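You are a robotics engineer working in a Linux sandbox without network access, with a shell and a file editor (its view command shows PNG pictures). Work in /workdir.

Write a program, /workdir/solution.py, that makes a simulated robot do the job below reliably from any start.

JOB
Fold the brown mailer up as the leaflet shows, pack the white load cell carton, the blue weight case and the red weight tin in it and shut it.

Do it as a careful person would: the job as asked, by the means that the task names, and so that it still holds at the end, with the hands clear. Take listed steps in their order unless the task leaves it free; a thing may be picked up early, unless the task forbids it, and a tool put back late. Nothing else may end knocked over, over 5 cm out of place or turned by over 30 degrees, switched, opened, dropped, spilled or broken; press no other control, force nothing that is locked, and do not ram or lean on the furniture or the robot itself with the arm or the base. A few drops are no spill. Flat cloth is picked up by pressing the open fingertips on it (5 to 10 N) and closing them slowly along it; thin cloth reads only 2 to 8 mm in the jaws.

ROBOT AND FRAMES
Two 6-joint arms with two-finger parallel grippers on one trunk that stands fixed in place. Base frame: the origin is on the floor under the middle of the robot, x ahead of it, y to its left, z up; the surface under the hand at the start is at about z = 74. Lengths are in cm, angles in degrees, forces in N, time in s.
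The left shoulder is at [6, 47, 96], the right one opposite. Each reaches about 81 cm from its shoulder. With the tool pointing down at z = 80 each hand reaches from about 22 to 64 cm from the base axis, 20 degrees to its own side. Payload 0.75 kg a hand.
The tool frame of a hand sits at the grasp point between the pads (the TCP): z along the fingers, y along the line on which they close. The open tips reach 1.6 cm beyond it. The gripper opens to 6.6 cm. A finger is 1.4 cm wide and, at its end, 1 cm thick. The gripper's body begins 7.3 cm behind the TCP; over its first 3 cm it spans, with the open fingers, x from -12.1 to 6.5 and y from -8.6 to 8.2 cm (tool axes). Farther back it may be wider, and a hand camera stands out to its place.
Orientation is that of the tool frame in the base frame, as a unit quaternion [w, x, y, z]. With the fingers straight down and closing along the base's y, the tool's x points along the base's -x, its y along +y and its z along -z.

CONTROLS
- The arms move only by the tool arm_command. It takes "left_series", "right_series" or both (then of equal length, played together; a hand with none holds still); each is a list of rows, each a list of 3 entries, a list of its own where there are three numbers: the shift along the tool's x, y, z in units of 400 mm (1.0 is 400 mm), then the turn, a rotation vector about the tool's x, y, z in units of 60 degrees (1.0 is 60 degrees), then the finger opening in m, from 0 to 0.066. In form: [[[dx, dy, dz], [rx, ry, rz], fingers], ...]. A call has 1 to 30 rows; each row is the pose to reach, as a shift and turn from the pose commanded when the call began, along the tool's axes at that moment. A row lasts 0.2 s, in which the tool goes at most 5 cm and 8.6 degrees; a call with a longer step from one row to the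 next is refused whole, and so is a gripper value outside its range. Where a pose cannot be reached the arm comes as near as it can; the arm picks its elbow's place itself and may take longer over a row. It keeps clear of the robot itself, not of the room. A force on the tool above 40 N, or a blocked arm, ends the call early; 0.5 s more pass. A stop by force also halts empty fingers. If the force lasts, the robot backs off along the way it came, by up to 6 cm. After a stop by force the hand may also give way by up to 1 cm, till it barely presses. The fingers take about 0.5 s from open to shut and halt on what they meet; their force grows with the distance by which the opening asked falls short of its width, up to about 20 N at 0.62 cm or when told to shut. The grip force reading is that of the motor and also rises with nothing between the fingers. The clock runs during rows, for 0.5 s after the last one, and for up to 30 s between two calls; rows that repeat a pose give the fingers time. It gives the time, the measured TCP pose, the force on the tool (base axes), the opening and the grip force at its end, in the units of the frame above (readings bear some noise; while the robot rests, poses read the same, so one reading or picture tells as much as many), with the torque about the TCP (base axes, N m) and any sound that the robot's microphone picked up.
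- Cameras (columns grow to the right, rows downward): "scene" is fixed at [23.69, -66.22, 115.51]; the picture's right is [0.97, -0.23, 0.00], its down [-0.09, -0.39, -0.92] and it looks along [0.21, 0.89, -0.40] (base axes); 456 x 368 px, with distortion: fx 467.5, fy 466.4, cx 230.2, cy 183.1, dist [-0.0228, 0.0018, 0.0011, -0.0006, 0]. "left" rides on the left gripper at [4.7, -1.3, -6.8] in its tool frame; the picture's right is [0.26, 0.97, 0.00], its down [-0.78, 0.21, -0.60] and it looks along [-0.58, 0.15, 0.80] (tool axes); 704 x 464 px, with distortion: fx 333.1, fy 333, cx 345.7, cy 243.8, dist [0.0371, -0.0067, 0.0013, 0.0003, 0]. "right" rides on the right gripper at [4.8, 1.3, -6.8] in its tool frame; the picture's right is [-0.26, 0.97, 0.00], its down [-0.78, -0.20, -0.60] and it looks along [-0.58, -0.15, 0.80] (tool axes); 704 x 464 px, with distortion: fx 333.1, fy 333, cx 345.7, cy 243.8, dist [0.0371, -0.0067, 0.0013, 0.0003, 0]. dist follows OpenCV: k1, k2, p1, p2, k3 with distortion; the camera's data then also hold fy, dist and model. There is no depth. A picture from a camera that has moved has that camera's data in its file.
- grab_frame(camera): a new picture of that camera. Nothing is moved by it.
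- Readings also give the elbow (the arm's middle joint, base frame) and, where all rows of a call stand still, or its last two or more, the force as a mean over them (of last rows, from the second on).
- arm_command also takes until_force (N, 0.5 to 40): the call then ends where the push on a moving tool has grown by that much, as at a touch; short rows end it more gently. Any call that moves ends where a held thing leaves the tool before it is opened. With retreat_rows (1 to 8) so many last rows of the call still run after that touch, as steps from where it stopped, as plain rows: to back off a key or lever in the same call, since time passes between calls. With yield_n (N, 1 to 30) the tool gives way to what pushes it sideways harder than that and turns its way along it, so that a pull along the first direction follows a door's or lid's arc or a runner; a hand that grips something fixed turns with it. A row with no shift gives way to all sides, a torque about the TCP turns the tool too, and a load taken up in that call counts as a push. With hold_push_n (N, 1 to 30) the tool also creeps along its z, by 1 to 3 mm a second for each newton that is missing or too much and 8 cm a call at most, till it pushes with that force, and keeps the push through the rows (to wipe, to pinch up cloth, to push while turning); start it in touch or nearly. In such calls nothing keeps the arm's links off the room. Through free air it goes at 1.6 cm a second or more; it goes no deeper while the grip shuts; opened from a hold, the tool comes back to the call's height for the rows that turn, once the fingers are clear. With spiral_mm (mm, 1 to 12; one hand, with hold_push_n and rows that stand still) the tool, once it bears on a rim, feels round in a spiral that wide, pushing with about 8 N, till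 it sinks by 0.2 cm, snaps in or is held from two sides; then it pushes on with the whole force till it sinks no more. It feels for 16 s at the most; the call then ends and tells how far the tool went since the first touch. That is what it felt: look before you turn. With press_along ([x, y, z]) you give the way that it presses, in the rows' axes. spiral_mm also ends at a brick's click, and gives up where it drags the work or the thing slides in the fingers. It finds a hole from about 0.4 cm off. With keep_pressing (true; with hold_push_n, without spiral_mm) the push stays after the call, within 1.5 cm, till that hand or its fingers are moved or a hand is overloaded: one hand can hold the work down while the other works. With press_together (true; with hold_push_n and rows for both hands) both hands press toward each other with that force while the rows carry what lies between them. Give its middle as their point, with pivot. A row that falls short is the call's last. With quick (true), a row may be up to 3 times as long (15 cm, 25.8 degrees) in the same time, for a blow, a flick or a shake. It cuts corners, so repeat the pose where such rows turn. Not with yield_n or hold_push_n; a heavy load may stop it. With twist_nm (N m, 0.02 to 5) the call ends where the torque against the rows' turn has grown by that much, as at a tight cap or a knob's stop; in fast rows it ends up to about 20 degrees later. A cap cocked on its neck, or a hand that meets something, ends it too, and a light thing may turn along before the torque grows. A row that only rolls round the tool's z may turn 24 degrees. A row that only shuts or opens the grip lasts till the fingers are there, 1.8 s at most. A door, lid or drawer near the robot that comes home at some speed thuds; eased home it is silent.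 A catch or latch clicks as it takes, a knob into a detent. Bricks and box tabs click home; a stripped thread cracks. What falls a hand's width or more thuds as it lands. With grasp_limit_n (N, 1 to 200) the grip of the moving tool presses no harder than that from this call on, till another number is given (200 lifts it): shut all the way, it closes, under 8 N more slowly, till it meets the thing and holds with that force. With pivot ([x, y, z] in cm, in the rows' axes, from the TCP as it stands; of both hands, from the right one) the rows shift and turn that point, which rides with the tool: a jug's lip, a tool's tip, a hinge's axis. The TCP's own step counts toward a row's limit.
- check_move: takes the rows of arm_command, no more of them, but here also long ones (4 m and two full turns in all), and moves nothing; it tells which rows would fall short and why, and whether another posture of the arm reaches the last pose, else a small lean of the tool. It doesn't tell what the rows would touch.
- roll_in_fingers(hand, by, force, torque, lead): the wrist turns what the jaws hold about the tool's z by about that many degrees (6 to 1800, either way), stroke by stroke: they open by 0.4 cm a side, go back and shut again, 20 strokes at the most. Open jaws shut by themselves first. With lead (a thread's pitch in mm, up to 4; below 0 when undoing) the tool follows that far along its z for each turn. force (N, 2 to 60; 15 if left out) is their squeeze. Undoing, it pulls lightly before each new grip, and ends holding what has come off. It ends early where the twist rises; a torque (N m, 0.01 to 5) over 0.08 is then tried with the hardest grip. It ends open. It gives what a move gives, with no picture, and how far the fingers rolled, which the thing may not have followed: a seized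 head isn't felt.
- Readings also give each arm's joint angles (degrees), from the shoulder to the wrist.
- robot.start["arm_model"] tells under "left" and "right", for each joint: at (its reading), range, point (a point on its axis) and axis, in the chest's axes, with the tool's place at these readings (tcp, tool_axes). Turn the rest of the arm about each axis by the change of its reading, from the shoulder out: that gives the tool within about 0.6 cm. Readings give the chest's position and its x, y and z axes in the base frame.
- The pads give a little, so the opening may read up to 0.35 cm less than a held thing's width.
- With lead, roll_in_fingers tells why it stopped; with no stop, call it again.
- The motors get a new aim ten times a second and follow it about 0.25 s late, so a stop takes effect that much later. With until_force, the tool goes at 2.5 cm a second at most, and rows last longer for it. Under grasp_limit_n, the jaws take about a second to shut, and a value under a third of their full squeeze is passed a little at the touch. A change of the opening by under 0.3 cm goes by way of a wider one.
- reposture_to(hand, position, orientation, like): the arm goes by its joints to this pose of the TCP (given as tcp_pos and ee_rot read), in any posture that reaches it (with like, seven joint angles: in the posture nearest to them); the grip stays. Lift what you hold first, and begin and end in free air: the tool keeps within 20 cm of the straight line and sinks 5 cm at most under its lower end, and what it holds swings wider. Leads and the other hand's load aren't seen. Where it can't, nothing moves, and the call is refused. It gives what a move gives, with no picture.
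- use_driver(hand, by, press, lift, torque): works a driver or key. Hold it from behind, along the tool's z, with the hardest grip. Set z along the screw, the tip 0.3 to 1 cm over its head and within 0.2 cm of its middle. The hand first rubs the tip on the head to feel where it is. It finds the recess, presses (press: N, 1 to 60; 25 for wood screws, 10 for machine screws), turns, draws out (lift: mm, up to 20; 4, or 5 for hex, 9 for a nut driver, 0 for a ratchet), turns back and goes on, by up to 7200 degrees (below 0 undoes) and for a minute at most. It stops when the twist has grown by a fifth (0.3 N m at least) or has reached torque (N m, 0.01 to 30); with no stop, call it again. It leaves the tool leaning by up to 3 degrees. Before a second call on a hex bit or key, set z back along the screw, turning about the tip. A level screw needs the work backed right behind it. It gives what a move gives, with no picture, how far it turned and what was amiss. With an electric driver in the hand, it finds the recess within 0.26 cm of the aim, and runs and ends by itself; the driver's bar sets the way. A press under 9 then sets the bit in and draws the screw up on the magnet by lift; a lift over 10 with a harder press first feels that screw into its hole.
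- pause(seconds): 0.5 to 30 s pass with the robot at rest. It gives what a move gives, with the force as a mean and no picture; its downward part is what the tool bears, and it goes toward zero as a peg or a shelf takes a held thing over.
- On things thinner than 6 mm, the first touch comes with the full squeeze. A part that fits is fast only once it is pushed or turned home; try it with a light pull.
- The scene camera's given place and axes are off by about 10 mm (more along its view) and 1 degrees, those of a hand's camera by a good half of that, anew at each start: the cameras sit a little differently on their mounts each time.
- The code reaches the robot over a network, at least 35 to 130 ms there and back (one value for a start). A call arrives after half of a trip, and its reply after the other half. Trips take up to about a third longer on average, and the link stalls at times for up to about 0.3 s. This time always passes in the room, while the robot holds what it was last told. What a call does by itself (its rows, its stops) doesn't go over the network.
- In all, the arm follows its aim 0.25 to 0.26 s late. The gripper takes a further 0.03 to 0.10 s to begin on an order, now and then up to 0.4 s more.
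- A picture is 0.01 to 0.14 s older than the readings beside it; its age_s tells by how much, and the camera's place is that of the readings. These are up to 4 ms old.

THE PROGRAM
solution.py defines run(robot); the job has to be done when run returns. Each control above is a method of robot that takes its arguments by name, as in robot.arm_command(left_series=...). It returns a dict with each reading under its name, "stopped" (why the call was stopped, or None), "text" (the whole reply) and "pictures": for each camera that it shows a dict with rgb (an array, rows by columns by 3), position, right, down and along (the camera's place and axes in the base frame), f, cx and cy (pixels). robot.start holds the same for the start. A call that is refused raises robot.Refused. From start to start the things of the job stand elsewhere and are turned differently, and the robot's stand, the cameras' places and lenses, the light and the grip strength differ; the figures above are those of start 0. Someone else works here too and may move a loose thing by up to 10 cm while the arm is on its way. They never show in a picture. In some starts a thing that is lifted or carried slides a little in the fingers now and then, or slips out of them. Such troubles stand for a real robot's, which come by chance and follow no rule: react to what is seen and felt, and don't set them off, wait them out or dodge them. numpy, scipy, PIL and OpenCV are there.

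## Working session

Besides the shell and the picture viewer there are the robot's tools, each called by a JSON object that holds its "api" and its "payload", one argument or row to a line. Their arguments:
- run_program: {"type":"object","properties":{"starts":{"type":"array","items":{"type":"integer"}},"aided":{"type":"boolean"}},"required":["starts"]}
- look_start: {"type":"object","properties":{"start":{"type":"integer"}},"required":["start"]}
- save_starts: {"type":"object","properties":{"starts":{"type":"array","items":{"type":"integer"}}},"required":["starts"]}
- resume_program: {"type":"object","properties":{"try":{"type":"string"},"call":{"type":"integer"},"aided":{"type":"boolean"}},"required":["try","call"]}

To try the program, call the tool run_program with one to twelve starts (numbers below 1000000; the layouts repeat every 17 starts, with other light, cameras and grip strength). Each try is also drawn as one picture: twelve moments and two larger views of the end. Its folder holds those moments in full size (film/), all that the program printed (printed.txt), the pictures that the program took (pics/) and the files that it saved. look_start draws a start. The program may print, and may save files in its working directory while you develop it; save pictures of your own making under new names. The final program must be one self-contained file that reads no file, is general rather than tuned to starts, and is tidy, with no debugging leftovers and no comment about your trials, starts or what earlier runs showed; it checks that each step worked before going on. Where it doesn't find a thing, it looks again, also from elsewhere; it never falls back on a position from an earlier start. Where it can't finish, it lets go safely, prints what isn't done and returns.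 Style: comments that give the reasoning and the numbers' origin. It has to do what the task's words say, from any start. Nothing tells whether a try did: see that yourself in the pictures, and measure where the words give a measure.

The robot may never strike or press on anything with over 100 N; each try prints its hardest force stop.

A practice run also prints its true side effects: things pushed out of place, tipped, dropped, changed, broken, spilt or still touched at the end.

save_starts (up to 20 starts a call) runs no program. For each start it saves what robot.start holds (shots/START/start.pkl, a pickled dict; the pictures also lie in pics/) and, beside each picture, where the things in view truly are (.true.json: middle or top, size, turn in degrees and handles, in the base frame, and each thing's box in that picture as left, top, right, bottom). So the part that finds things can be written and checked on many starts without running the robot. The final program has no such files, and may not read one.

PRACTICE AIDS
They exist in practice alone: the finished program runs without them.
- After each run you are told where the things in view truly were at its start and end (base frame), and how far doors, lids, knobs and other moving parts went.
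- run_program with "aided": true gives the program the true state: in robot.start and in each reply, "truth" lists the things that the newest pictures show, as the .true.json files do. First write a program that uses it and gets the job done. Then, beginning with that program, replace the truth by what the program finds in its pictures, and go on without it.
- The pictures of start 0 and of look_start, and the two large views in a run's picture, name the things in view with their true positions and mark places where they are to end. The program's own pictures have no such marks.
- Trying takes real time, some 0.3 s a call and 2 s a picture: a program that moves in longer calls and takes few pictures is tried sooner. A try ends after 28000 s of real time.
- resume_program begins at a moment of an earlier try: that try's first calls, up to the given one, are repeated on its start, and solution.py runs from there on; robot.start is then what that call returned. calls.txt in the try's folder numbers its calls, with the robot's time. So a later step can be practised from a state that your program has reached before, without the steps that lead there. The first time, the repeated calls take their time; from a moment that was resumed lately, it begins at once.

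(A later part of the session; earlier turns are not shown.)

```bash
cd /workdir; cat src/60_worker.py src/70_carry.py
```

```text
# ---------------------------------------------------------------------------------------------- moving and looking

STAND_BY = {hand: pose((33, 45 * SIDE[hand], 102), tool(-15 * SIDE[hand])) for hand in HANDS}
Hold = namedtuple('Hold', 'hand pose force tip')


class Worker(Hands):
    """Moves the hands about the table, and keeps track of what lies on it."""

    def __init__(self, robot):
        super().__init__(robot)
        self.rng = np.random.default_rng(0)
        self.table, self.mailer = Table(), None
        # Sizes as measured in pictures; the slots in the box leave room for the fingers and the lid's flaps.
        self.items = [Item('white load cell carton', 'white', 8.8, 3.4, 0.05, (0.4, 3.55, 0)),
                      Item('blue weight case', 'blue', 5.6, 4.4, 0.5, (2.6, -2.5, 90)),
                      Item('red weight tin', 'red', 4.4, 4.4, 2.2, (-2.3, -2.7, 0))]
        self.outcomes = [{}]  # what may have become of the creases since the last look, the likeliest first
        self.slack = dict.fromkeys(CREASES, 0.01)  # how far each crease may move while others are worked
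        self.mounts, self.sightings, self.rests = {}, [], []
        self.held = None  # the hand that keeps the mailer from sliding

    def space(self, hand, grip=None, changes=None, cargo=(), without=()):
        points = [self.table.points()]
        points += [item.points() for item in self.items if item.place is not None and item not in without]
        if self.mailer:
            points += [self.mailer.points(outcome) for outcome in ([changes] if changes else self.outcomes)]
        arm = self.arm[hand]
        return Space(arm, self.arm[OTHER[hand]], np.vstack(points), arm.grip if grip is None else grip, cargo)

    def fly(self, hand, T, grip=None, cargo=(), pace=3.5):
        """Go to T through free air; the jaws take their new opening on the way."""
        self.release(hand)
        if hand in self.unsure:
            self.anchor(hand)
        arm = self.arm[hand]
        grip = arm.grip if grip is None else grip
        space = self.space(hand, max(grip, arm.grip, self.width(hand)), cargo=cargo)
        corners = space.route(arm.joints(T), self.rng, 2.0) or space.route(arm.joints(T), self.rng, 1.0)
        if corners is None:
            raise Snag(f'the {hand} hand has no clear way')
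        path = np.vstack([space.stride(a, b, pace) for a, b in zip(corners, corners[1:])])
        arm.bias *= 0.5
        return self.play({hand: [Row(P, grip) for P in arm.place(path)] + [Row(T, grip)]}, free=True)

    def stand_by(self, *hands):
        for hand in hands:
            if gap(self.aim(hand), STAND_BY[hand])[0] > 1:
                self.fly(hand, STAND_BY[hand])

    def rise(self, hand, height, pace=1.5):
        return self.move(hand, shift(0, 0, height) @ self.aim(hand), pace=pace)

    def roomiest(self, hand, options, stages):
        """The option that leaves the hand's body most room; a stage is (an option's pose, grip, changed creases).

        A joint that leaps from one stage to the next shows that the wrist comes straight in between.
        """
        q = np.array([self.arm[hand].joints(np.array([pose_of(option) for option in options])) for pose_of, *_ in stages])
        rooms = [self.space(hand, grip, changes).clearance(postures, ('table', 'things'))
                 for postures, (_, grip, changes) in zip(q, stages)]
        return options[np.minimum(np.min([*rooms, 4 - abs(np.diff(q, axis=0)).max((0, 2)) / 20], 0), 2.5).argmax()]

    def touch(self, hand, T, force):
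        """Lower the fingertips on a level surface expected at T and press. Returns the pose at which they rest."""
        self.move(hand, shift(0, 0, 0.7) @ T, rest=1, free=True)
        for _ in range(3):
            # 3 N sink a free hand by a third of a cm or so; one that stays higher has met the surface.
            self.move(hand, T, pace=0.3, rest=1, load=-3 * EZ)
            above = self.tip(hand)[2, 3] - T[2, 3]
            T = shift(0, 0, above) @ T
            if above > 0.6:
                raise Snag(f'something lies under the {hand} hand')
            if above > -0.12:
                break
        # The last bit of the way has to lead down, or the joints' friction would be allowed for the wrong way.
        self.arm[hand].q = self.arm[hand].joints(shift(0, 0, 0.2) @ T)
        self.move(hand, T, pace=0.1, rest=2, load=-force * EZ)
        return T

    def hold(self, hand, spot, R, force, *names):
        """Press the mailer on the table at that spot, and see how it lies now."""
        T = self.mailer.at((*spot, CARD + support(R, EZ)), R)
        if not (self.held and self.held.hand == hand and gap(self.held.pose, T)[0] < 2 > gap(self.held.pose, T)[1] / 5):
            self.release(*HANDS)
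            if self.space(hand, 0).clearance(self.arm[hand].joints(shift(0, 0, 5) @ T))[0] < 2:
                self.stand_by(OTHER[hand])
            self.fly(hand, shift(0, 0, 5) @ T, 0)
            self.held = Hold(hand, self.touch(hand, T, force), force, self.tip(hand)[:3, 3])
            self.confirm(*names)
        self.held = self.held._replace(force=force)

    def release(self, *hands):
        if self.held and self.held.hand in hands:
            hand, self.held = self.held.hand, None
            if self.width(hand) > 0.5:
                self.jaws(hand, 2.5)
            self.move(hand, self.aim(hand) @ shift(0, 0, -1.5), self.aim(hand) @ shift(0, 0, -7), pace=1.5)

    def picture(self, hand):
        view = View(self.robot.grab_frame(camera=hand)['pictures'][hand], self.arm[hand])
        view.grip = self.width(hand)
        return view

    def viewpoints(self, hand, target, distances, tilt, count=600):
        """Postures with room round them from which the camera sees the target just above the fingertips."""
        arm = self.arm[hand]
        sight = unit(arm.mount[:3, :3] @ vec(0, -0.3, 1))
        aiming = turn(unit(np.cross(sight, EZ)) * math.degrees(math.acos(sight[2])))
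        poses = []
        for yaw, lean, towards, distance in self.rng.uniform((-180, 0, -180, distances[0]),
                                                             (180, 1, 180, distances[1]), (count, 4)):
            R = tool(yaw, tilt * math.sqrt(lean), towards)
            poses.append(pose(target - distance * R[:, 2], R @ aiming) @ shift(*-arm.mount[:3, 3]))
        q = arm.joints(np.array(poses))
        q = q[self.space(hand, 6.6).clearance(q) > 2.5]
        return q[np.argsort(abs(q - arm.q).max(1))]

    def view_from(self, hand, q):
        self.fly(hand, self.arm[hand].place(q), 6.6)
        return self.picture(hand)

    def glance(self, spot, hands=HANDS, distances=(34, 42), tilt=25):
        """A view of that spot on the table, steeply from above if an arm can get there."""
        for steepness in (tilt, tilt + 15, tilt + 30):
            for hand in sorted(hands, key=lambda hand: -SIDE[hand] * spot[1]):
                postures = self.viewpoints(hand, vec(*spot[:2], TABLE), distances, steepness)
                if len(postures):
                    return self.view_from(hand, postures[0])
        raise Snag('no camera gets a view of that spot')

    def best_view(self, hands, doubt, wanted):
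        """The view that promises to bring the doubts about the mailer closest to what is wanted."""
        guess, choices = Mailer(self.mailer.place), []
        states = [self.mailer.guess(self.outcomes[0]) - doubt * k * (np.arange(len(doubt)) > 2) for k in (0, 1)]
        guess.state = states[0]
        centre = (guess.points().min(0) + guess.points().max(0)) / 2
        for hand in hands:
            arm, other = self.arm[hand], self.arm[OTHER[hand]]
            # A lid that is nearly shut sticks out of the box's outline only when seen from low down.
            postures = self.viewpoints(hand, centre, (26, 38), 75 if guess.angles['lid'] > 80 else 50)
            for q in postures[:90:3]:
                eye = Eye(self.lens, self.size, arm.place(q) @ arm.mount)
                hidden = sum(eye.shadow(centres[0], radii) for centres, radii in
                             (arm_balls(arm, q, 6.6), arm_balls(other, other.q, other.grip)))
                cost = abs(q - arm.q).max() / 150
                for guess.state in states:
                    uv, _, by_state, by_camera = silhouette(eye, guess)
                    behind = eye.ground(uv)[:, 0]  # the card shows against the mat only
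                    rows = np.c_[by_state, by_camera][(sample(hidden, uv) == 0) & (behind > self.table.edge)
                                                      & (behind < FAR_LIMIT)]
                    cost += np.log1p((doubts(rows.T @ rows / 3 ** 2, doubt) / wanted) ** 2).sum() / 2
                choices.append((cost, hand, q))
        if not choices:
            raise Snag('no camera gets a view of the mailer')
        return self.view_from(*min(choices, key=lambda choice: choice[0])[1:])

    def look(self, *names):
        """Find where the mailer lies and which outcome came about; the named creases are wanted to 4 degrees."""
        mailer, views = self.mailer, []
        hands = [OTHER[self.held.hand]] if self.held else HANDS
        moved = {name for outcome in self.outcomes for name in outcome}
        self.slack.update(dict.fromkeys(moved, 4.0))
        spread = np.r_[1.0, 1.0, 3.0, [12.0 if name in moved else self.slack[name] for name in CREASES]]
        wanted = np.r_[0.2, 0.2, 0.8, [5.0 if name in names else 14.0 for name in CREASES]]
        guesses, doubt = [mailer.guess(outcome) for outcome in self.outcomes], spread
        for _ in range(4):
            views.append(self.best_view(hands, doubt, wanted))
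            doubt, share = recognise(mailer, views, guesses, spread)
            if share < 0.66:  # someone has moved it, or a flap is not where it was
                mailer.state = guesses[0]
                regain(mailer, views)
                spread = np.r_[1.5, 1.5, 5.0, np.maximum(spread[3:], np.where(spread[3:] > 1, 12, 2))]
                doubt, share = recognise(mailer, views, [np.r_[mailer.place, g[3:]] for g in guesses], spread)
            if share < 0.66:
                doubt = spread
            elif (doubt <= wanted).all():
                break
        if share < 0.5:
            mailer.state = guesses[0]
            raise Snag('the mailer cannot be made out')
        self.outcomes = [{}]
        return views

    def confirm(self, *names):
        """Look once more just before acting: someone may have moved the mailer while the arms were on their way."""
        before = self.mailer.pose
        self.look(*names)
        distance, angle = gap(before, self.mailer.pose)
        if distance > 1.5 or angle > 6:
            raise Snag('the mailer has moved')

    def sight(self, view):
        """Note where the camera stood relative to the flat blank, whose outline serves as a calibration target."""
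        camera, blank = self.arm[view.hand].place(view.q) @ self.arm[view.hand].mount, Mailer(self.mailer.place)
        for searched in (False, True):
            view.camera = camera
            if searched:
                blank.place = vec(*find_blank(view)[0])
            information, share = fit_outline(blank, [view], blank.state, np.full(len(blank.state), 1e-3),
                                             vec(4, 4, 4, 2, 2, 2), (30, 20, 12, 8, 5, 3, 3))
            if share > 0.6:
                # Once an arm is roughly calibrated, a blank that shows far from its place has been moved.
                seen = camera @ inv(view.camera) @ blank.pose
                if gap(seen, self.mailer.pose)[0] > 2 and sum(s.hand == view.hand for s in self.sightings) > 2:
                    self.rests.append(vec(*seen[:2, 3], heading_of(seen)))
                floor = np.diag(vec(0.1, 0.1, 0.1, 0.05, 0.05, 0.05) ** 2)
                root = np.linalg.cholesky(np.linalg.inv(np.linalg.inv(information[-6:, -6:] + 0.05 * np.eye(6)) + floor)).T
                self.sightings.append(Sighting(view.hand, view.q, inv(blank.pose) @ view.camera, root, len(self.rests) - 1))
                return

    def gauge(self, count):
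        """Calibrate both arms from count views each of the flat blank, from postures as unlike as may be."""
        self.rests.append(self.mailer.place)
        views = []
        for hand in HANDS:
            self.stand_by(OTHER[hand])
            wanted = len(self.sightings) + count
            for _ in range(2 * count):
                postures = self.viewpoints(hand, apply(self.mailer.pose, BLANK_CENTRE), (27, 38), 50)
                if len(self.sightings) == wanted or not len(postures):
                    break
                earlier = [seen.q for seen in self.sightings + views if seen.hand == hand] or [self.arm[hand].q]
                novelty = cdist(postures, earlier, 'seuclidean', V=vec(1, 1, 1, 4, 2, 12)).min(1)
                travel = abs(postures - self.arm[hand].q).max(1)
                views.append(self.view_from(hand, postures[(novelty - travel / 4).argmax()]))
                self.sight(views[-1])
                self.recalibrate()
        return views

    def recalibrate(self):
        while self.sightings:
            misfits, rests = calibrate(self.arm, self.mounts, self.sightings, self.rests)
            if misfits.max() < 7:  # true sightings miss by 1 to 3 standard deviations
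                self.rests, self.mailer.place = rests, rests[-1]
                return
            del self.sightings[misfits.argmax()]

    def survey(self):
        """Find the blank, calibrate the arms on it, and map the table."""
        spots = {'left': [(42, 22), (46, 45)], 'right': [(45, -12), (31, -10), (32, -30), (44, -38), (54, -28)]}
        views = []
        for hand in HANDS:
            self.stand_by(OTHER[hand])
            views += [self.glance(spot, [hand]) for spot in spots[hand]]
        self.lens, self.size = views[0].lens, views[0].size
        for hand in HANDS:
            self.mounts[hand] = fit_mount([view for view in views if view.hand == hand])
            self.arm[hand].mount = MOUNT[hand] @ twist(self.mounts[hand][0])
        for view in views:
            place, score = find_blank(view)
            if score > 0.3:
                break
        else:
            raise Snag('no flat blank in sight')
        self.mailer = Mailer(place)
        views += self.gauge(6)
        for view in views:
            view.camera = self.arm[view.hand].place(view.q) @ self.arm[view.hand].mount
            self.table.carve(view)
        for thing in [item for item in self.items if item.locate(views)] + [self.mailer]:
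            self.table.vacate(thing.points())


# ---------------------------------------------------------------------------------------------- carrying

# Where the mailer is worked on: short of the table's far side while it is flat, then clear of the near edge,
# then where both hands reach into it and round its lid, and last where the left hand reaches behind it.
WORK, FOLD, PACK, SHUT = vec(35.8, 7, 0), vec(41.5, 6.5, 0), vec(33.7, -0.5, 0), vec(35.8, 3, 5)
MIDDLE = vec(36, -3)  # both hands reach this spot with ease
LOCKED_WALL = {hand: {f'{hand} {part}': angle for part, angle in (
    ('outer', 90), ('top', 82), ('inner', 97), ('front ear', 90), ('back ear', 90))} for hand in HANDS}
OPEN_BOX = {'front': 85, 'back': 85, 'lid': -48, **LOCKED_WALL['left'], **LOCKED_WALL['right']}


class Carrier(Worker):
    """Picks the items up and puts them down."""

    def find(self, item):
        """Look where it was last seen, then round about (it may have been moved 10 cm), then all over the table.

        The box's walls hide what lies in it from any camera that is not straight above it.
        """
        def glances():
            box = [(self.mailer.place, 4)] * 2 * int(self.mailer.angles['front'] > 45)
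            if item.place is not None:
                yield from box * int(np.linalg.norm(item.place[:2] - self.mailer.place[:2]) < 8)
                yield from [(item.place[:2] + step, 25) for step in ((0, 0), (-6, -9), (6, 9))]
            yield from box + [((x, y), 25) for y in (-12, 12, -34, 36) for x in (38, 52)]

        for spot, tilt in glances():
            if self.spot(item, self.glance(spot, distances=(26, 38), tilt=tilt)):
                return
        item.place = None
        raise Snag(f'the {item.name} is nowhere to be seen')

    def spot(self, item, view):
        """Locate the item in one view, on the table or on the floor of the box."""
        self.table.carve(view)
        item.level = 0.0
        if not item.locate([view]):
            return False
        if (abs(apply(inv(self.mailer.pose), np.r_[item.place[:2], 0])[:2]) < (5.5, 8)).all():
            item.level = CARD
            item.locate([view])
        self.table.vacate(item.points())
        return True

    def packed(self, item):
        """Whether it lies between the walls, clear of where the tuck flap and the wings will come down."""
        if item.place is None:
            return False
        return (abs(apply(inv(self.mailer.pose), item.points())[:, :2] - (0.35, 0)) < (5.3, 7.5)).all()

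    def room(self, hand, items, poses, opening):
        """The hand's clearance as it comes down to each of the poses, these items apart."""
        q = self.arm[hand].joints(np.vstack([shift(0, 0, up) @ poses for up in (0, 3.5, 7)]))
        return self.space(hand, opening, without=items).clearance(q, ['table']).reshape(3, -1).min(0)

    def plan_carry(self, item, targets, costs, grips, least_room):
        """The hand, grip and target (a pose of the item) that leave most room at least cost, or None."""
        plans = []
        for hand in HANDS:
            at_pick = self.room(hand, [item], item.pose() @ [grip.pose for grip in grips], self.opening(item))
            merit = np.minimum(at_pick, 1.5) - [grip.lean / 50 + grip.width / 4 + grip.skew / 15 for grip in grips]
            enough = len(plans) + 12
            for k in [k for k in np.argsort(-merit) if at_pick[k] > -0.1][:40]:
                at_put = self.room(hand, [item], targets @ grips[k].pose, grips[k].width + 0.6)
                turning = abs(self.arm[hand].joints(targets @ grips[k].pose)
                              - self.arm[hand].joints(item.pose() @ grips[k].pose))[:, 5]
                total = merit[k] + np.minimum(at_put, 1.5) + np.minimum(at_put, 0) - costs - turning / 400
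                total[at_put < least_room] = -np.inf
                if total.max() > -np.inf:
                    plans.append((total.max(), hand, grips[k], targets[total.argmax()]))
                if len(plans) == enough:
                    break
        return max(plans, key=lambda plan: plan[0])[1:] if plans else None

    def packing_room(self, item, poses):
        """The room that a hand will have to take the item from each of the poses, beside the open box, and pack it."""
        mailer, self.mailer = self.mailer, Mailer(PACK)
        self.mailer.angles.update(OPEN_BOX)
        slot = self.mailer.at((*item.slot[:2], CARD), turn(EZ * item.slot[2]))
        grips = np.array([grip.pose for grip in item.grips(18) if grip.width == item.packed_by])
        rooms = [np.full(len(poses), -9.0)]
        for hand in HANDS:
            at_put = np.max([self.room(hand, self.items, slot @ twist((0, 0, spin, 0, 0, 0)) @ grips,
                                       item.packed_by + 0.6) for spin in (0, 180)], 0)
            usable = grips[at_put > -0.2]
            rooms += [self.room(hand, [item], poses @ grip, self.opening(item))
                      for grip in usable[::max(1, len(usable) // 9)]]
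        self.mailer = mailer
        return np.max(rooms, 0)

    def opening(self, item):
        return min(6.6, item.width + 2.8)

    def holds(self, hand, grip):
        slack = 0.4 + grip.skew / 20  # askew, the pads may stay on their edges; they give by up to 0.35
        return grip.width - 0.7 < self.width(hand) < grip.width + slack

    def pick(self, hand, item, grip):
        """Look closely from above, where the arm's errors are the same as at the grip, and take the item."""
        expected, T = item.pose(), item.pose() @ grip.pose
        perches = [shift(0, 0, up) @ T @ shift(back, 0, 0) for up in (8, 11, 14) for back in (3, 1, 0)]
        room = self.space(hand, 6.6).clearance(self.arm[hand].joints(np.array(perches)))
        self.fly(hand, perches[np.minimum(room, 1.5).argmax()], 6.6)
        if not self.spot(item, self.picture(hand)):
            self.find(item)
        item.place[2] = min((item.place[2] + turn for turn in item.headings) if len(item.headings) == 2 else
                            [heading_of(expected)], key=lambda heading: abs(wrap(heading - heading_of(expected))))
        if gap(expected, item.pose())[0] > 1.2 or gap(expected, item.pose())[1] > 10:
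            raise Snag(f'the {item.name} has moved')
        T = item.pose() @ grip.pose
        if gap(self.aim(hand), T)[0] > 16:
            self.fly(hand, shift(0, 0, 8) @ T)
        self.move(hand, shift(0, 0, 7) @ T, shift(0, 0, 2.3) @ T, grip=self.opening(item), rest=1, free=True)
        self.move(hand, T, pace=0.8, rest=1)
        self.jaws(hand, 0)
        if not self.holds(hand, grip):
            self.jaws(hand, self.opening(item))
            raise Snag(f'the fingers missed the {item.name}')

    def carry(self, item, hand, grip, target):
        self.pick(hand, item, grip)
        T, source, item.place = target @ grip.pose, item.place, None
        try:
            kept = (self.rise(hand, 8 if item.level else 3, 1.2) and self.holds(hand, grip)
                    and self.fly(hand, shift(0, 0, 7.5 if target[2, 3] > TABLE else 3) @ T, 0, item.cargo(grip), 2.5)
                    and self.holds(hand, grip) and self.move(hand, shift(0, 0, 0.6) @ T, pace=1.2, rest=1, free=True)
                    and self.move(hand, T, pace=0.3, rest=1))
        finally:
            under = self.tip(hand) @ inv(grip.pose)
            item.place, item.level = vec(*under[:2, 3], heading_of(under)), target[2, 3] - TABLE
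        self.jaws(hand, max(grip.width, self.width(hand)) + 0.6)
        self.rise(hand, 8 if item.level else 5)
        if not kept:
            print(f'The {item.name} slipped out of the fingers; looking for it.')

    def free_places(self, item, reserved):
        """Poses of the item that are clear of the reserved points and of everything else, and by how much."""
        others = [other.points() for other in self.items if other is not item and other.place is not None]
        taken = cKDTree(np.vstack([self.table.points(), *others])[:, :2])
        barred = cKDTree(reserved[:, :2])
        spots = np.array(list(itertools.product(np.arange(self.table.edge + 4, 60, 1.5), np.arange(-44, 45, 1.5))))
        spots = spots[(np.hypot(spots[:, 0] - 6, abs(spots[:, 1]) - 47) < 57) & (taken.query(spots)[0] > item.width / 2)
                      & (barred.query(spots)[0] > item.width / 2)]
        poses = np.array([flat_pose(*spot, heading) for spot in spots for heading in range(0, 360, 30)]).reshape(-1, 4, 4)
        rims = (item.prism()[:36] @ poses[:, :3, :3].transpose(0, 2, 1) + poses[:, None, :3, 3])[..., :2]
        room = np.minimum.reduce([taken.query(rims)[0] - 0.7, barred.query(rims)[0] - 1.5,
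                                  rims[..., 0] - self.table.edge - 1]).min(1)
        return poses[room > 0], np.minimum(room[room > 0], 2)

    def park(self, item, reserved):
        """Put the item down clear of the reserved points, where it will be easy to pick up.

        Where the hand that reaches it reaches no such place, it hands the item on by way of the middle.
        """
        self.stand_by(*HANDS)
        for relay in (False, True)[:1 + (np.linalg.norm(item.place[:2] - MIDDLE) > 8)]:
            targets, room = self.free_places(item, self.mailer.points() if relay else reserved)
            costs = np.linalg.norm(targets[:, :2, 3] - (MIDDLE if relay else item.place[:2]), axis=1)
            costs = costs / (4 if relay else 25) - room
            order = np.argsort(costs)
            order = np.r_[order[:100], order[100::max(1, len(order) // 200)]]
            if len(order) and not relay:
                costs[order] -= 2 * np.clip(self.packing_room(item, targets[order]), -1, 1.2)
            plan = len(order) and self.plan_carry(item, targets[order], costs[order],
                                                  item.grips(48, (0, 14, -14, 28, -28)), 0)
            if plan:
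                return self.carry(item, *plan)
        raise Snag(f'there is no way to move the {item.name} aside')

    def pack(self, item):
        """Put it in its slot, or as near to it as the others allow. Far things are first brought nearer."""
        self.stand_by(*HANDS)
        x, y, heading = item.slot
        others = [other.points() for other in self.items if other is not item and self.packed(other)]
        taken = cKDTree(np.vstack([(0, 0, 0), *others])[:, :2])
        targets, costs = [], []
        for dx, dy in itertools.product((0, -0.3, 0.3, -0.7, 0.7), (0, -0.3, 0.3, -0.7, 0.7)):
            T = self.mailer.at((x + dx, y + dy, CARD), turn(EZ * heading))
            rim = apply(T, item.prism())
            extent = abs(apply(inv(self.mailer.pose), rim)[:, :2] - (0.2, 0)).max(0)
            room = min(taken.query(rim[:, :2])[0].min(), *(vec(5.05, 7.3) - extent))
            if room > 0.1:
                targets += [T @ pose((0, 0, 0), turn(EZ * spin)) for spin in item.headings]
                costs += [2.5 * math.hypot(dx, dy) - 3 * min(room, 0.35)] * len(item.headings)
        if not targets:
            raise Snag(f'there is no room in the box for the {item.name}')
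        # A finger may brush a wall: the box is light and gives way.
        plan = self.plan_carry(item, np.array(targets), np.array(costs), item.grips(24), -0.45)
        if plan:
            self.carry(item, *plan)
        else:
            self.park(item, np.vstack([self.mailer.points(), apply(self.mailer.pose, cover(BEARINGS * 14, [0]))]))
```

```bash
cd /workdir; cat src/85_lid.py src/90_job.py
```

```text
# ---------------------------------------------------------------------------------------------- the lid

WINGS = ('left wing', 'right wing')


def astride(F, outward, along, grip, roll, tilt, inset, flip):
    """Jaws across a crease of the lid, whose point F is: one finger on the lid, inset from it, one on the flap.

    The closing line is rolled that far from the lid's plane, and the hand tilted along the crease.
    """
    (c, s), (c_tilt, s_tilt) = cos_sin(roll), cos_sin(tilt)
    jaw, back = outward * c + EZ * s, outward * s - EZ * c
    y, z = jaw * flip, -(back * c_tilt + along * s_tilt)
    return F @ pose(-outward * inset - EZ * CARD / 2 + jaw * grip / 2 + back * 0.7 * s_tilt, np.c_[np.cross(y, z), y, z])


def squeeze(angle, reach, roll, slack):
    """The inset and the opening with which rolled jaws hold a flap at that angle, reach cm from its crease."""
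    (c, s), (c_roll, s_roll) = cos_sin(angle), cos_sin(roll)
    depth = reach * s + (1 - c) * CARD / 2 + slack
    return depth * c_roll / s_roll - reach * c - s * CARD / 2, depth / s_roll


def wing_grips(hand, skews):
    """Pinches of a wing with the fingers in its plane, askew towards the lid's free end."""
    s = SIDE[hand]
    return [pose((17.6, s * 10.5, CARD / 2), turn(EZ * -s * skew) @ tool(0, 90, 90 * s)) for skew in skews]


class Closer(Folder):
    """Creases the lid's flaps and shuts it. The empty-handed box slides at 1 N, so nothing here pushes it one way."""

    def crease(self, hand, name, grips, course, place=None):
        """Pinch a flap, carry it through the course of (its angle, the lid's, seconds there), and then to a place."""
        def changes(key):
            return {name: key[0], 'lid': key[1]}

        def stance(key, grip):
            return self.mailer.frames(changes(key))[name] @ grip

        self.stand_by(OTHER[hand])
        course = [(max(-8, self.mailer.angles[name]), self.mailer.angles['lid'], 0), *course]
        keys = [course[0], *(key for a, b in zip(course, course[1:]) for key in steps(a, b, 6))]
        grip = self.roomiest(hand, grips, [(lambda grip, key=key: stance(key, grip), 1, changes(key)) for key in keys])
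        T = stance(course[0], grip)
        self.fly(hand, T @ shift(0, 0, -4), 4.5)
        self.move(hand, T @ shift(0, 0, -1), pace=1.2, free=True)
        self.move(hand, T, rest=1)
        self.jaws(hand, 0)
        if self.width(hand) < 0.08:
            raise Snag(f'the fingers missed the {name} flap')
        self.outcomes = [{name: 70, 'lid': course[-1][1] - 2}, changes(course[0])]
        for a, b in zip(course, course[1:]):
            if not self.move(hand, *[stance(key, grip) for key in steps(a, b, 11)], pace=1, rest=1):
                raise Snag(f'the {name} flap slipped out of the fingers')
            if b[2]:
                self.wait(b[2])
        if place is not None:
            self.move(hand, flat_pose(*place) @ inv(self.mailer.pose) @ self.aim(hand), pace=0.5, rest=1)
            self.mailer.place = place.copy()
        self.jaws(hand, 3)
        self.move(hand, self.aim(hand) @ shift(0, 0, -5), pace=1.2)

    # The flaps are left at about 70 degrees: they then spring against the walls, and that holds the lid shut.
    def crease_tuck(self):
        grips = [pose((25.8, -5.2, CARD / 2), turn(EZ * skew) @ tool(180, 90, -90)) for skew in (10, 15, 20, 30)]
        self.crease('right', 'tuck', grips, [(50, -48, 0), (120, -40, DWELL), (74, -44, 0)])

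    def crease_wing(self, hand):
        lid = self.mailer.angles['lid']
        self.crease(hand, hand + ' wing', wing_grips(hand, (5, 9, 12, 15, 19, 23)),
                    [(50, lid, 0), (120, lid + 4, DWELL), (72, lid + 4, 0)])

    def raise_lid(self):
        """Stand the lid up by its left wing, which also serves to move the box to where it is shut."""
        course = [(70, 26, DWELL)] * int(self.mailer.angles['lid'] < -5) + [(70, max(8, self.mailer.angles['lid']), 0)]
        self.crease('left', 'left wing', wing_grips('left', (36, 40, 45, 52)), course, SHUT)

    def follow(self, rows_of, course, count=8):
        """Play, for each hand, the rows that its function makes of the keys along the course."""
        for a, b in zip(course, course[1:]):
            for _ in range(2):
                if self.play({hand: [row(*key) for key in steps(a, b, count)] for hand, row in rows_of.items()}):
                    break
                a = b

    def best_variant(self, hand, row, variants, course):
        keys = [course[0], *(key for a, b in zip(course, course[1:]) for key in steps(a, b, 2))]
        variant = self.roomiest(hand, variants, [(lambda variant, key=key: row(*key, variant).pose, 4, {'lid': key[0]})
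                                                 for key in keys])
        return lambda *key: row(*key, variant)

    def lower_wings(self):
        """Each hand squeezes a wing under the lid, and both swing the lid down till the walls hold the wings."""
        def rows(hand):
            def row(lid, inset, grip, roll, slack, force, variant):
                s = SIDE[hand]
                F = self.mailer.frames({'lid': lid})['lid'] @ shift(19, s * 7.7, CARD / 2 - slack)
                tilt = np.interp(lid, (0, 65), (abs(variant), 15))
                return Row(astride(F, EY * s, EX, grip, roll, tilt, inset, np.sign(variant)), grip, -force * s * F[:3, 1])
            return self.best_variant(hand, row, (35, -35, 45, -45, 55, -55), course)

        def key(wing, lid, slack, force):
            return lid, *squeeze(wing, 3.3, 62, slack), 62, slack, force

        start, inset = self.mailer.angles['lid'], squeeze(118, 3.3, 62, 0)[0]
        loose = key(min(self.mailer.angles[name] for name in WINGS) - 7, start, 0.5, 0)
        course = [np.subtract(loose, (0, 2.5, 0, 0, 0, 0)), loose, key(80, start, 0.4, 1.5), key(100, start, 0.2, 1.5),
                  *[key(118, max(start, lid), 0, 1.5) for lid in (start + 2, 25, 45, 66)], (66, inset, 4.3, 28, 0, 0)]
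        self.stand_by(*HANDS)
        rows_of = {}
        for hand in HANDS:
            rows_of[hand] = rows(hand)
            self.fly(hand, *rows_of[hand](*course[0])[:2])
        self.outcomes = [{'lid': 46, **dict.fromkeys(WINGS, 87)}, {'lid': 20, **dict.fromkeys(WINGS, 72)}]
        self.follow(rows_of, course)
        self.move('right', shift(0, -8, 6) @ self.aim('right'))
        # Held down for a while, the lid's crease sets far enough for the wings to stay between the walls.
        down = [(lid, inset, 4.3, roll, 0, 0) for lid, roll in ((66, 28), (70, 8), (80, 3), (52, 3), (40, 3))]
        self.follow({'left': rows_of['left']}, down[:3], 10)
        self.wait(30)
        self.follow({'left': rows_of['left']}, down[2:], 10)
        self.move('left', shift(0, 3, 4) @ self.aim('left'))

    def shut(self):
        """The left hand backs the box up; the right squeezes the tuck flap under the lid and steers it in."""
        def row(lid, inset, grip, roll, slack, force, press, variant):
            F = self.mailer.frames({'lid': lid})['lid'] @ shift(22.35, -1.5, CARD / 2 - slack)
            return Row(astride(F, EX, -EY, grip, roll, abs(variant), inset, np.sign(variant)), grip,
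                       -force * F[:3, 0] - press * EZ)

        def key(tuck, lid, slack, force):
            return lid, *squeeze(tuck, 3, 55, slack), 55, slack, force, 0

        self.stand_by('right')
        wall = turn(EY * (90 - self.mailer.angles['back']))
        T = self.mailer.at(vec(5.8, -1.2, 0) + wall @ vec(0.64, 0, 3.2), wall @ turn(EX * -33) @ tool(0, 24, 0))
        self.fly('left', shift(2, 0, 3) @ T, 6)
        self.move('left', shift(0.6, 0, 0) @ T, pace=1, free=True)
        self.move('left', T, pace=0.3, rest=1)
        start, inset = self.mailer.angles['lid'], squeeze(108, 3, 55, 0)[0]
        loose = key(self.mailer.angles['tuck'] - 11, start, 0.6, 0)
        high = np.clip(start, 48, 58)  # up to here the flap swings in over the front wall
        course = [np.subtract(loose, (0, 2.5, 0, 0, 0, 0, 0)), loose, key(80, max(start, 48), 0.4, 2.5),
                  key(100, high, 0.2, 2.5), key(112, high + 2, 0, 2.5), key(110, 62, 0, 2.5), key(108, 74, 0, 2.5),
                  (78, inset, 4.3, 25, 0, 0, 1), (86, inset, 4.3, -5, 0, 0, 2), (94, inset, 4.3, -8, 0, 0, 6)]
        right = self.best_variant('right', row, (17, 10, 24, -17, -10, -24), course)
        self.fly('right', *right(*course[0])[:2])
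        self.outcomes = [{'lid': 95, 'tuck': 83}, {'lid': 70, 'tuck': 72}, {'lid': 46, 'tuck': 72}]
        self.follow({'right': right}, course)
        self.wait(DWELL)
        self.rise('right', 6, 0.5)
        self.move('left', shift(2, 0, 4) @ self.aim('left'))

    def press_lid(self):
        """Press the lid home with a fingertip. Returns whether it lay level between the walls then."""
        hand = 'left' if self.mailer.place[1] > 0 else 'right'
        R = tool(0, 8, 110 * SIDE[hand])
        T = self.mailer.at((-3.3, 0, 5.8 + support(R, EZ)), R)
        self.stand_by(OTHER[hand])
        self.fly(hand, shift(0, 0, 4.5) @ T, 0)
        self.outcomes = [{'lid': 95}, {'lid': 70}]
        self.move(hand, shift(0, 0, 0.5) @ T, pace=0.6)
        self.move(hand, T, pace=0.2, rest=3, load=-7 * EZ)
        level = self.tip(hand)[2, 3] < T[2, 3] + 0.4
        self.wait(DWELL)
        self.rise(hand, 5, 0.5)
        return level


# ---------------------------------------------------------------------------------------------- the job

class Job(Closer):
    """The steps in the leaflet's order, each tried until the pictures show that it worked."""

    def pursue(self, aim, done, action, check, tries=4):
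        """Act and check until done() holds; after a snag the hands draw back first."""
        for _ in range(tries):
            if done():
                return
            for part in (action, check):
                try:
                    part()
                except Snag as snag:
                    print(f'While trying to {aim}: {snag}.')
                    self.draw_back()
        if not done():
            raise GiveUp(f'could not {aim}')

    def fold(self, aim, limits, action, *also):
        """Pursue a step that is done when the creases have been seen at these angles at least."""
        self.pursue(aim, lambda: self.outcomes == [{}] and all(self.mailer.angles[name] >= least for name, least in limits.items()),
                    lambda: self.outcomes == [{}] and action(), lambda: self.look(*also))

    def draw_back(self):
        """Let go of the card and leave it the way the fingers point, which is the way they came."""
        for hand in sorted(HANDS, key=lambda hand: bool(self.held) and self.held.hand == hand):
            for _ in range(3):
                try:
                    if self.space(hand).clearance(self.arm[hand].q)[0] < 2:
                        self.jaws(hand, self.width(hand) + 1.2 * (self.width(hand) > 0.08))
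                        self.move(hand, shift(0, 0, 3) @ self.aim(hand) @ shift(0, 0, -4), pace=1)
                except Snag:
                    self.arm[hand].bias *= 0
        self.held = None

    def give_up(self):
        self.draw_back()
        for hand in HANDS:
            try:
                self.stand_by(hand)
            except Snag:
                self.draw_back()

    def lies_at(self, place, distance, angle):
        return np.linalg.norm(self.mailer.place[:2] - place[:2]) < distance and abs(wrap(self.mailer.place[2] - place[2])) < angle

    def swept(self):
        """Points of the table that the blank and the fingers will pass over."""
        now, swing = self.mailer.place, wrap(-self.mailer.place[2])
        pivot = apply(flat_pose(*WORK), BLANK_CENTRE)
        turning = [np.r_[(pivot - turn(EZ * heading) @ BLANK_CENTRE)[:2], heading] for heading in now[2] + np.linspace(0, swing, 14)]
        rim = np.vstack([PANEL_POINTS[name] for name in PANELS])[::3]
        standing = rim[rim[:, 0] < 11.5]  # the lid is in the air by the time the blank is at FOLD
        fingers = cover(np.array([(-2.5, -23), (2.5, -23), (2.5, 23), (-2.5, 23)]), [0])
        return np.vstack([apply(flat_pose(*place), rim) for place in [now, *steps(now, turning[0], 12), *turning]]
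                         + [apply(flat_pose(*place), standing) for place in steps(WORK, FOLD, 3)]
                         + [apply(flat_pose(*FOLD), fingers), apply(flat_pose(*PACK), rim[abs(rim).max(1) < 12])])

    def make_room(self):
        """Move the items that are in the blank's way, or will be out of reach once the lid stands in the air."""
        def aside(item):
            return (item.place is not None and barred.query(item.points()[:, :2])[0].min() > 1
                    and (item in moved or self.packing_room(item, item.pose()[None])[0] > 0.3))

        def park(item):
            self.park(item, swept)
            moved.append(item)

        swept, moved = self.swept(), []
        barred = cKDTree(swept[:, :2])
        for item in self.items:
            self.pursue(f'find the {item.name}', lambda: item.place is not None, lambda: None, lambda: self.find(item), 2)
        self.stand_by(*HANDS)
        for item in self.items:
            self.pursue(f'move the {item.name} aside', lambda: aside(item),
                        lambda: item.place is not None and park(item), lambda: self.find(item), 5)

    def place_blank(self):
        self.pursue('slide the blank into place', lambda: self.lies_at(WORK, 1, 3.5), lambda: self.tow(WORK), self.look, 12)

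    def back_wall(self):
        def action():
            if self.mailer.angles['back'] < 25:
                self.place_blank()
                self.fold('lift the wing', {'left wing': 28}, self.lift_wing, 'left wing')
            self.raise_back()
        self.fold('raise the back wall', {'back': 72}, action, 'back', 'lid')

    def front_wall(self):
        self.fold('raise the front wall', {'front': 72}, self.raise_front, 'front')

    def ears(self):
        for name in EAR_PUSHES:
            self.fold(f'fold in the {name}', {name: 65}, lambda: self.fold_ear(name))

    def sides(self):
        for hand in ('right', 'left'):
            self.fold(f'lock the {hand} wall', {f'{hand} outer': 75, f'{hand} inner': 70}, lambda: self.roll_side(hand))
            self.mailer.angles.update(LOCKED_WALL[hand])
            if self.heard.count('click') < 2:
                self.press_ridge(hand)
            self.slack.update(dict.fromkeys(LOCKED_WALL[hand], 0.5))

    def place_box(self):
        self.pursue('move the box', lambda: self.lies_at(PACK, 1.2, 5), lambda: self.drag(PACK), lambda: self.look('lid'))

    def pack_all(self):
        for item in self.items:
            def check():
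                self.find(item)
                self.look()
            self.pursue(f'pack the {item.name}', lambda: self.packed(item),
                        lambda: item.place is not None and self.pack(item), check, 7)

    def lid_flaps(self):
        self.place_box()
        self.look('lid', 'tuck')
        self.fold('crease the tuck flap', {'tuck': 60}, self.crease_tuck, 'tuck', 'lid', 'right wing')
        self.fold('crease the right wing', {'right wing': 60}, lambda: self.crease_wing('right'), 'lid', *WINGS)
        self.fold('crease the left wing', {'left wing': 60}, lambda: self.crease_wing('left'), 'lid', 'left wing')

    def wings(self):
        self.pursue('stand the lid up', lambda: self.mailer.angles['lid'] > -12 and self.lies_at(SHUT, 1.5, 5),
                    self.raise_lid, lambda: self.look('lid', *WINGS))
        self.fold('get the wings into the box', {'lid': 36}, self.lower_wings, 'lid', 'tuck')

    def close(self):
        """The last degrees of the lid hide between the walls, so they are felt; that it stays down is seen."""
        def action():
            felt[:] = [self.press_lid() if self.mailer.angles['lid'] > 78 else self.shut()]

        felt = [False]
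        self.pursue('shut the lid', lambda: felt[0] and self.outcomes == [{}] and self.mailer.angles['lid'] > 84,
                    lambda: self.outcomes == [{}] and action(), lambda: self.look('lid'), 7)
        self.stand_by(*HANDS)

    def begin(self):
        self.pursue('find the flat blank', lambda: len(self.sightings) > 7, self.survey, lambda: None, 3)

    def regauge(self):
        """Calibrate again on the blank where it now lies, since that is where the fine work is done."""
        before = len(self.sightings)
        self.pursue('calibrate the arms', lambda: len(self.sightings) > before + 3, lambda: self.gauge(4), lambda: None, 3)


def run(robot):
    job = Job(robot)
    stages = [('find the blank', job.begin), ('clear the table', job.make_room), ('place the blank', job.place_blank),
              ('calibrate', job.regauge), ('raise the back wall', job.back_wall), ('raise the front wall', job.front_wall),
              ('fold the ears in', job.ears), ('lock the side walls', job.sides), ('move the box', job.place_box),
              ('pack the three things', job.pack_all), ("crease the lid's flaps", job.lid_flaps),
              ('get the wings in', job.wings), ('shut the lid', job.close)]
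    for k, (_, stage) in enumerate(stages):
        try:
            stage()
        except (GiveUp, Snag) as reason:
            job.give_up()
            print(f'Stopped: {reason}. Not done: {", ".join(name for name, _ in stages[k:])}.')
            return
    print('The mailer is folded, packed and shut.')
```

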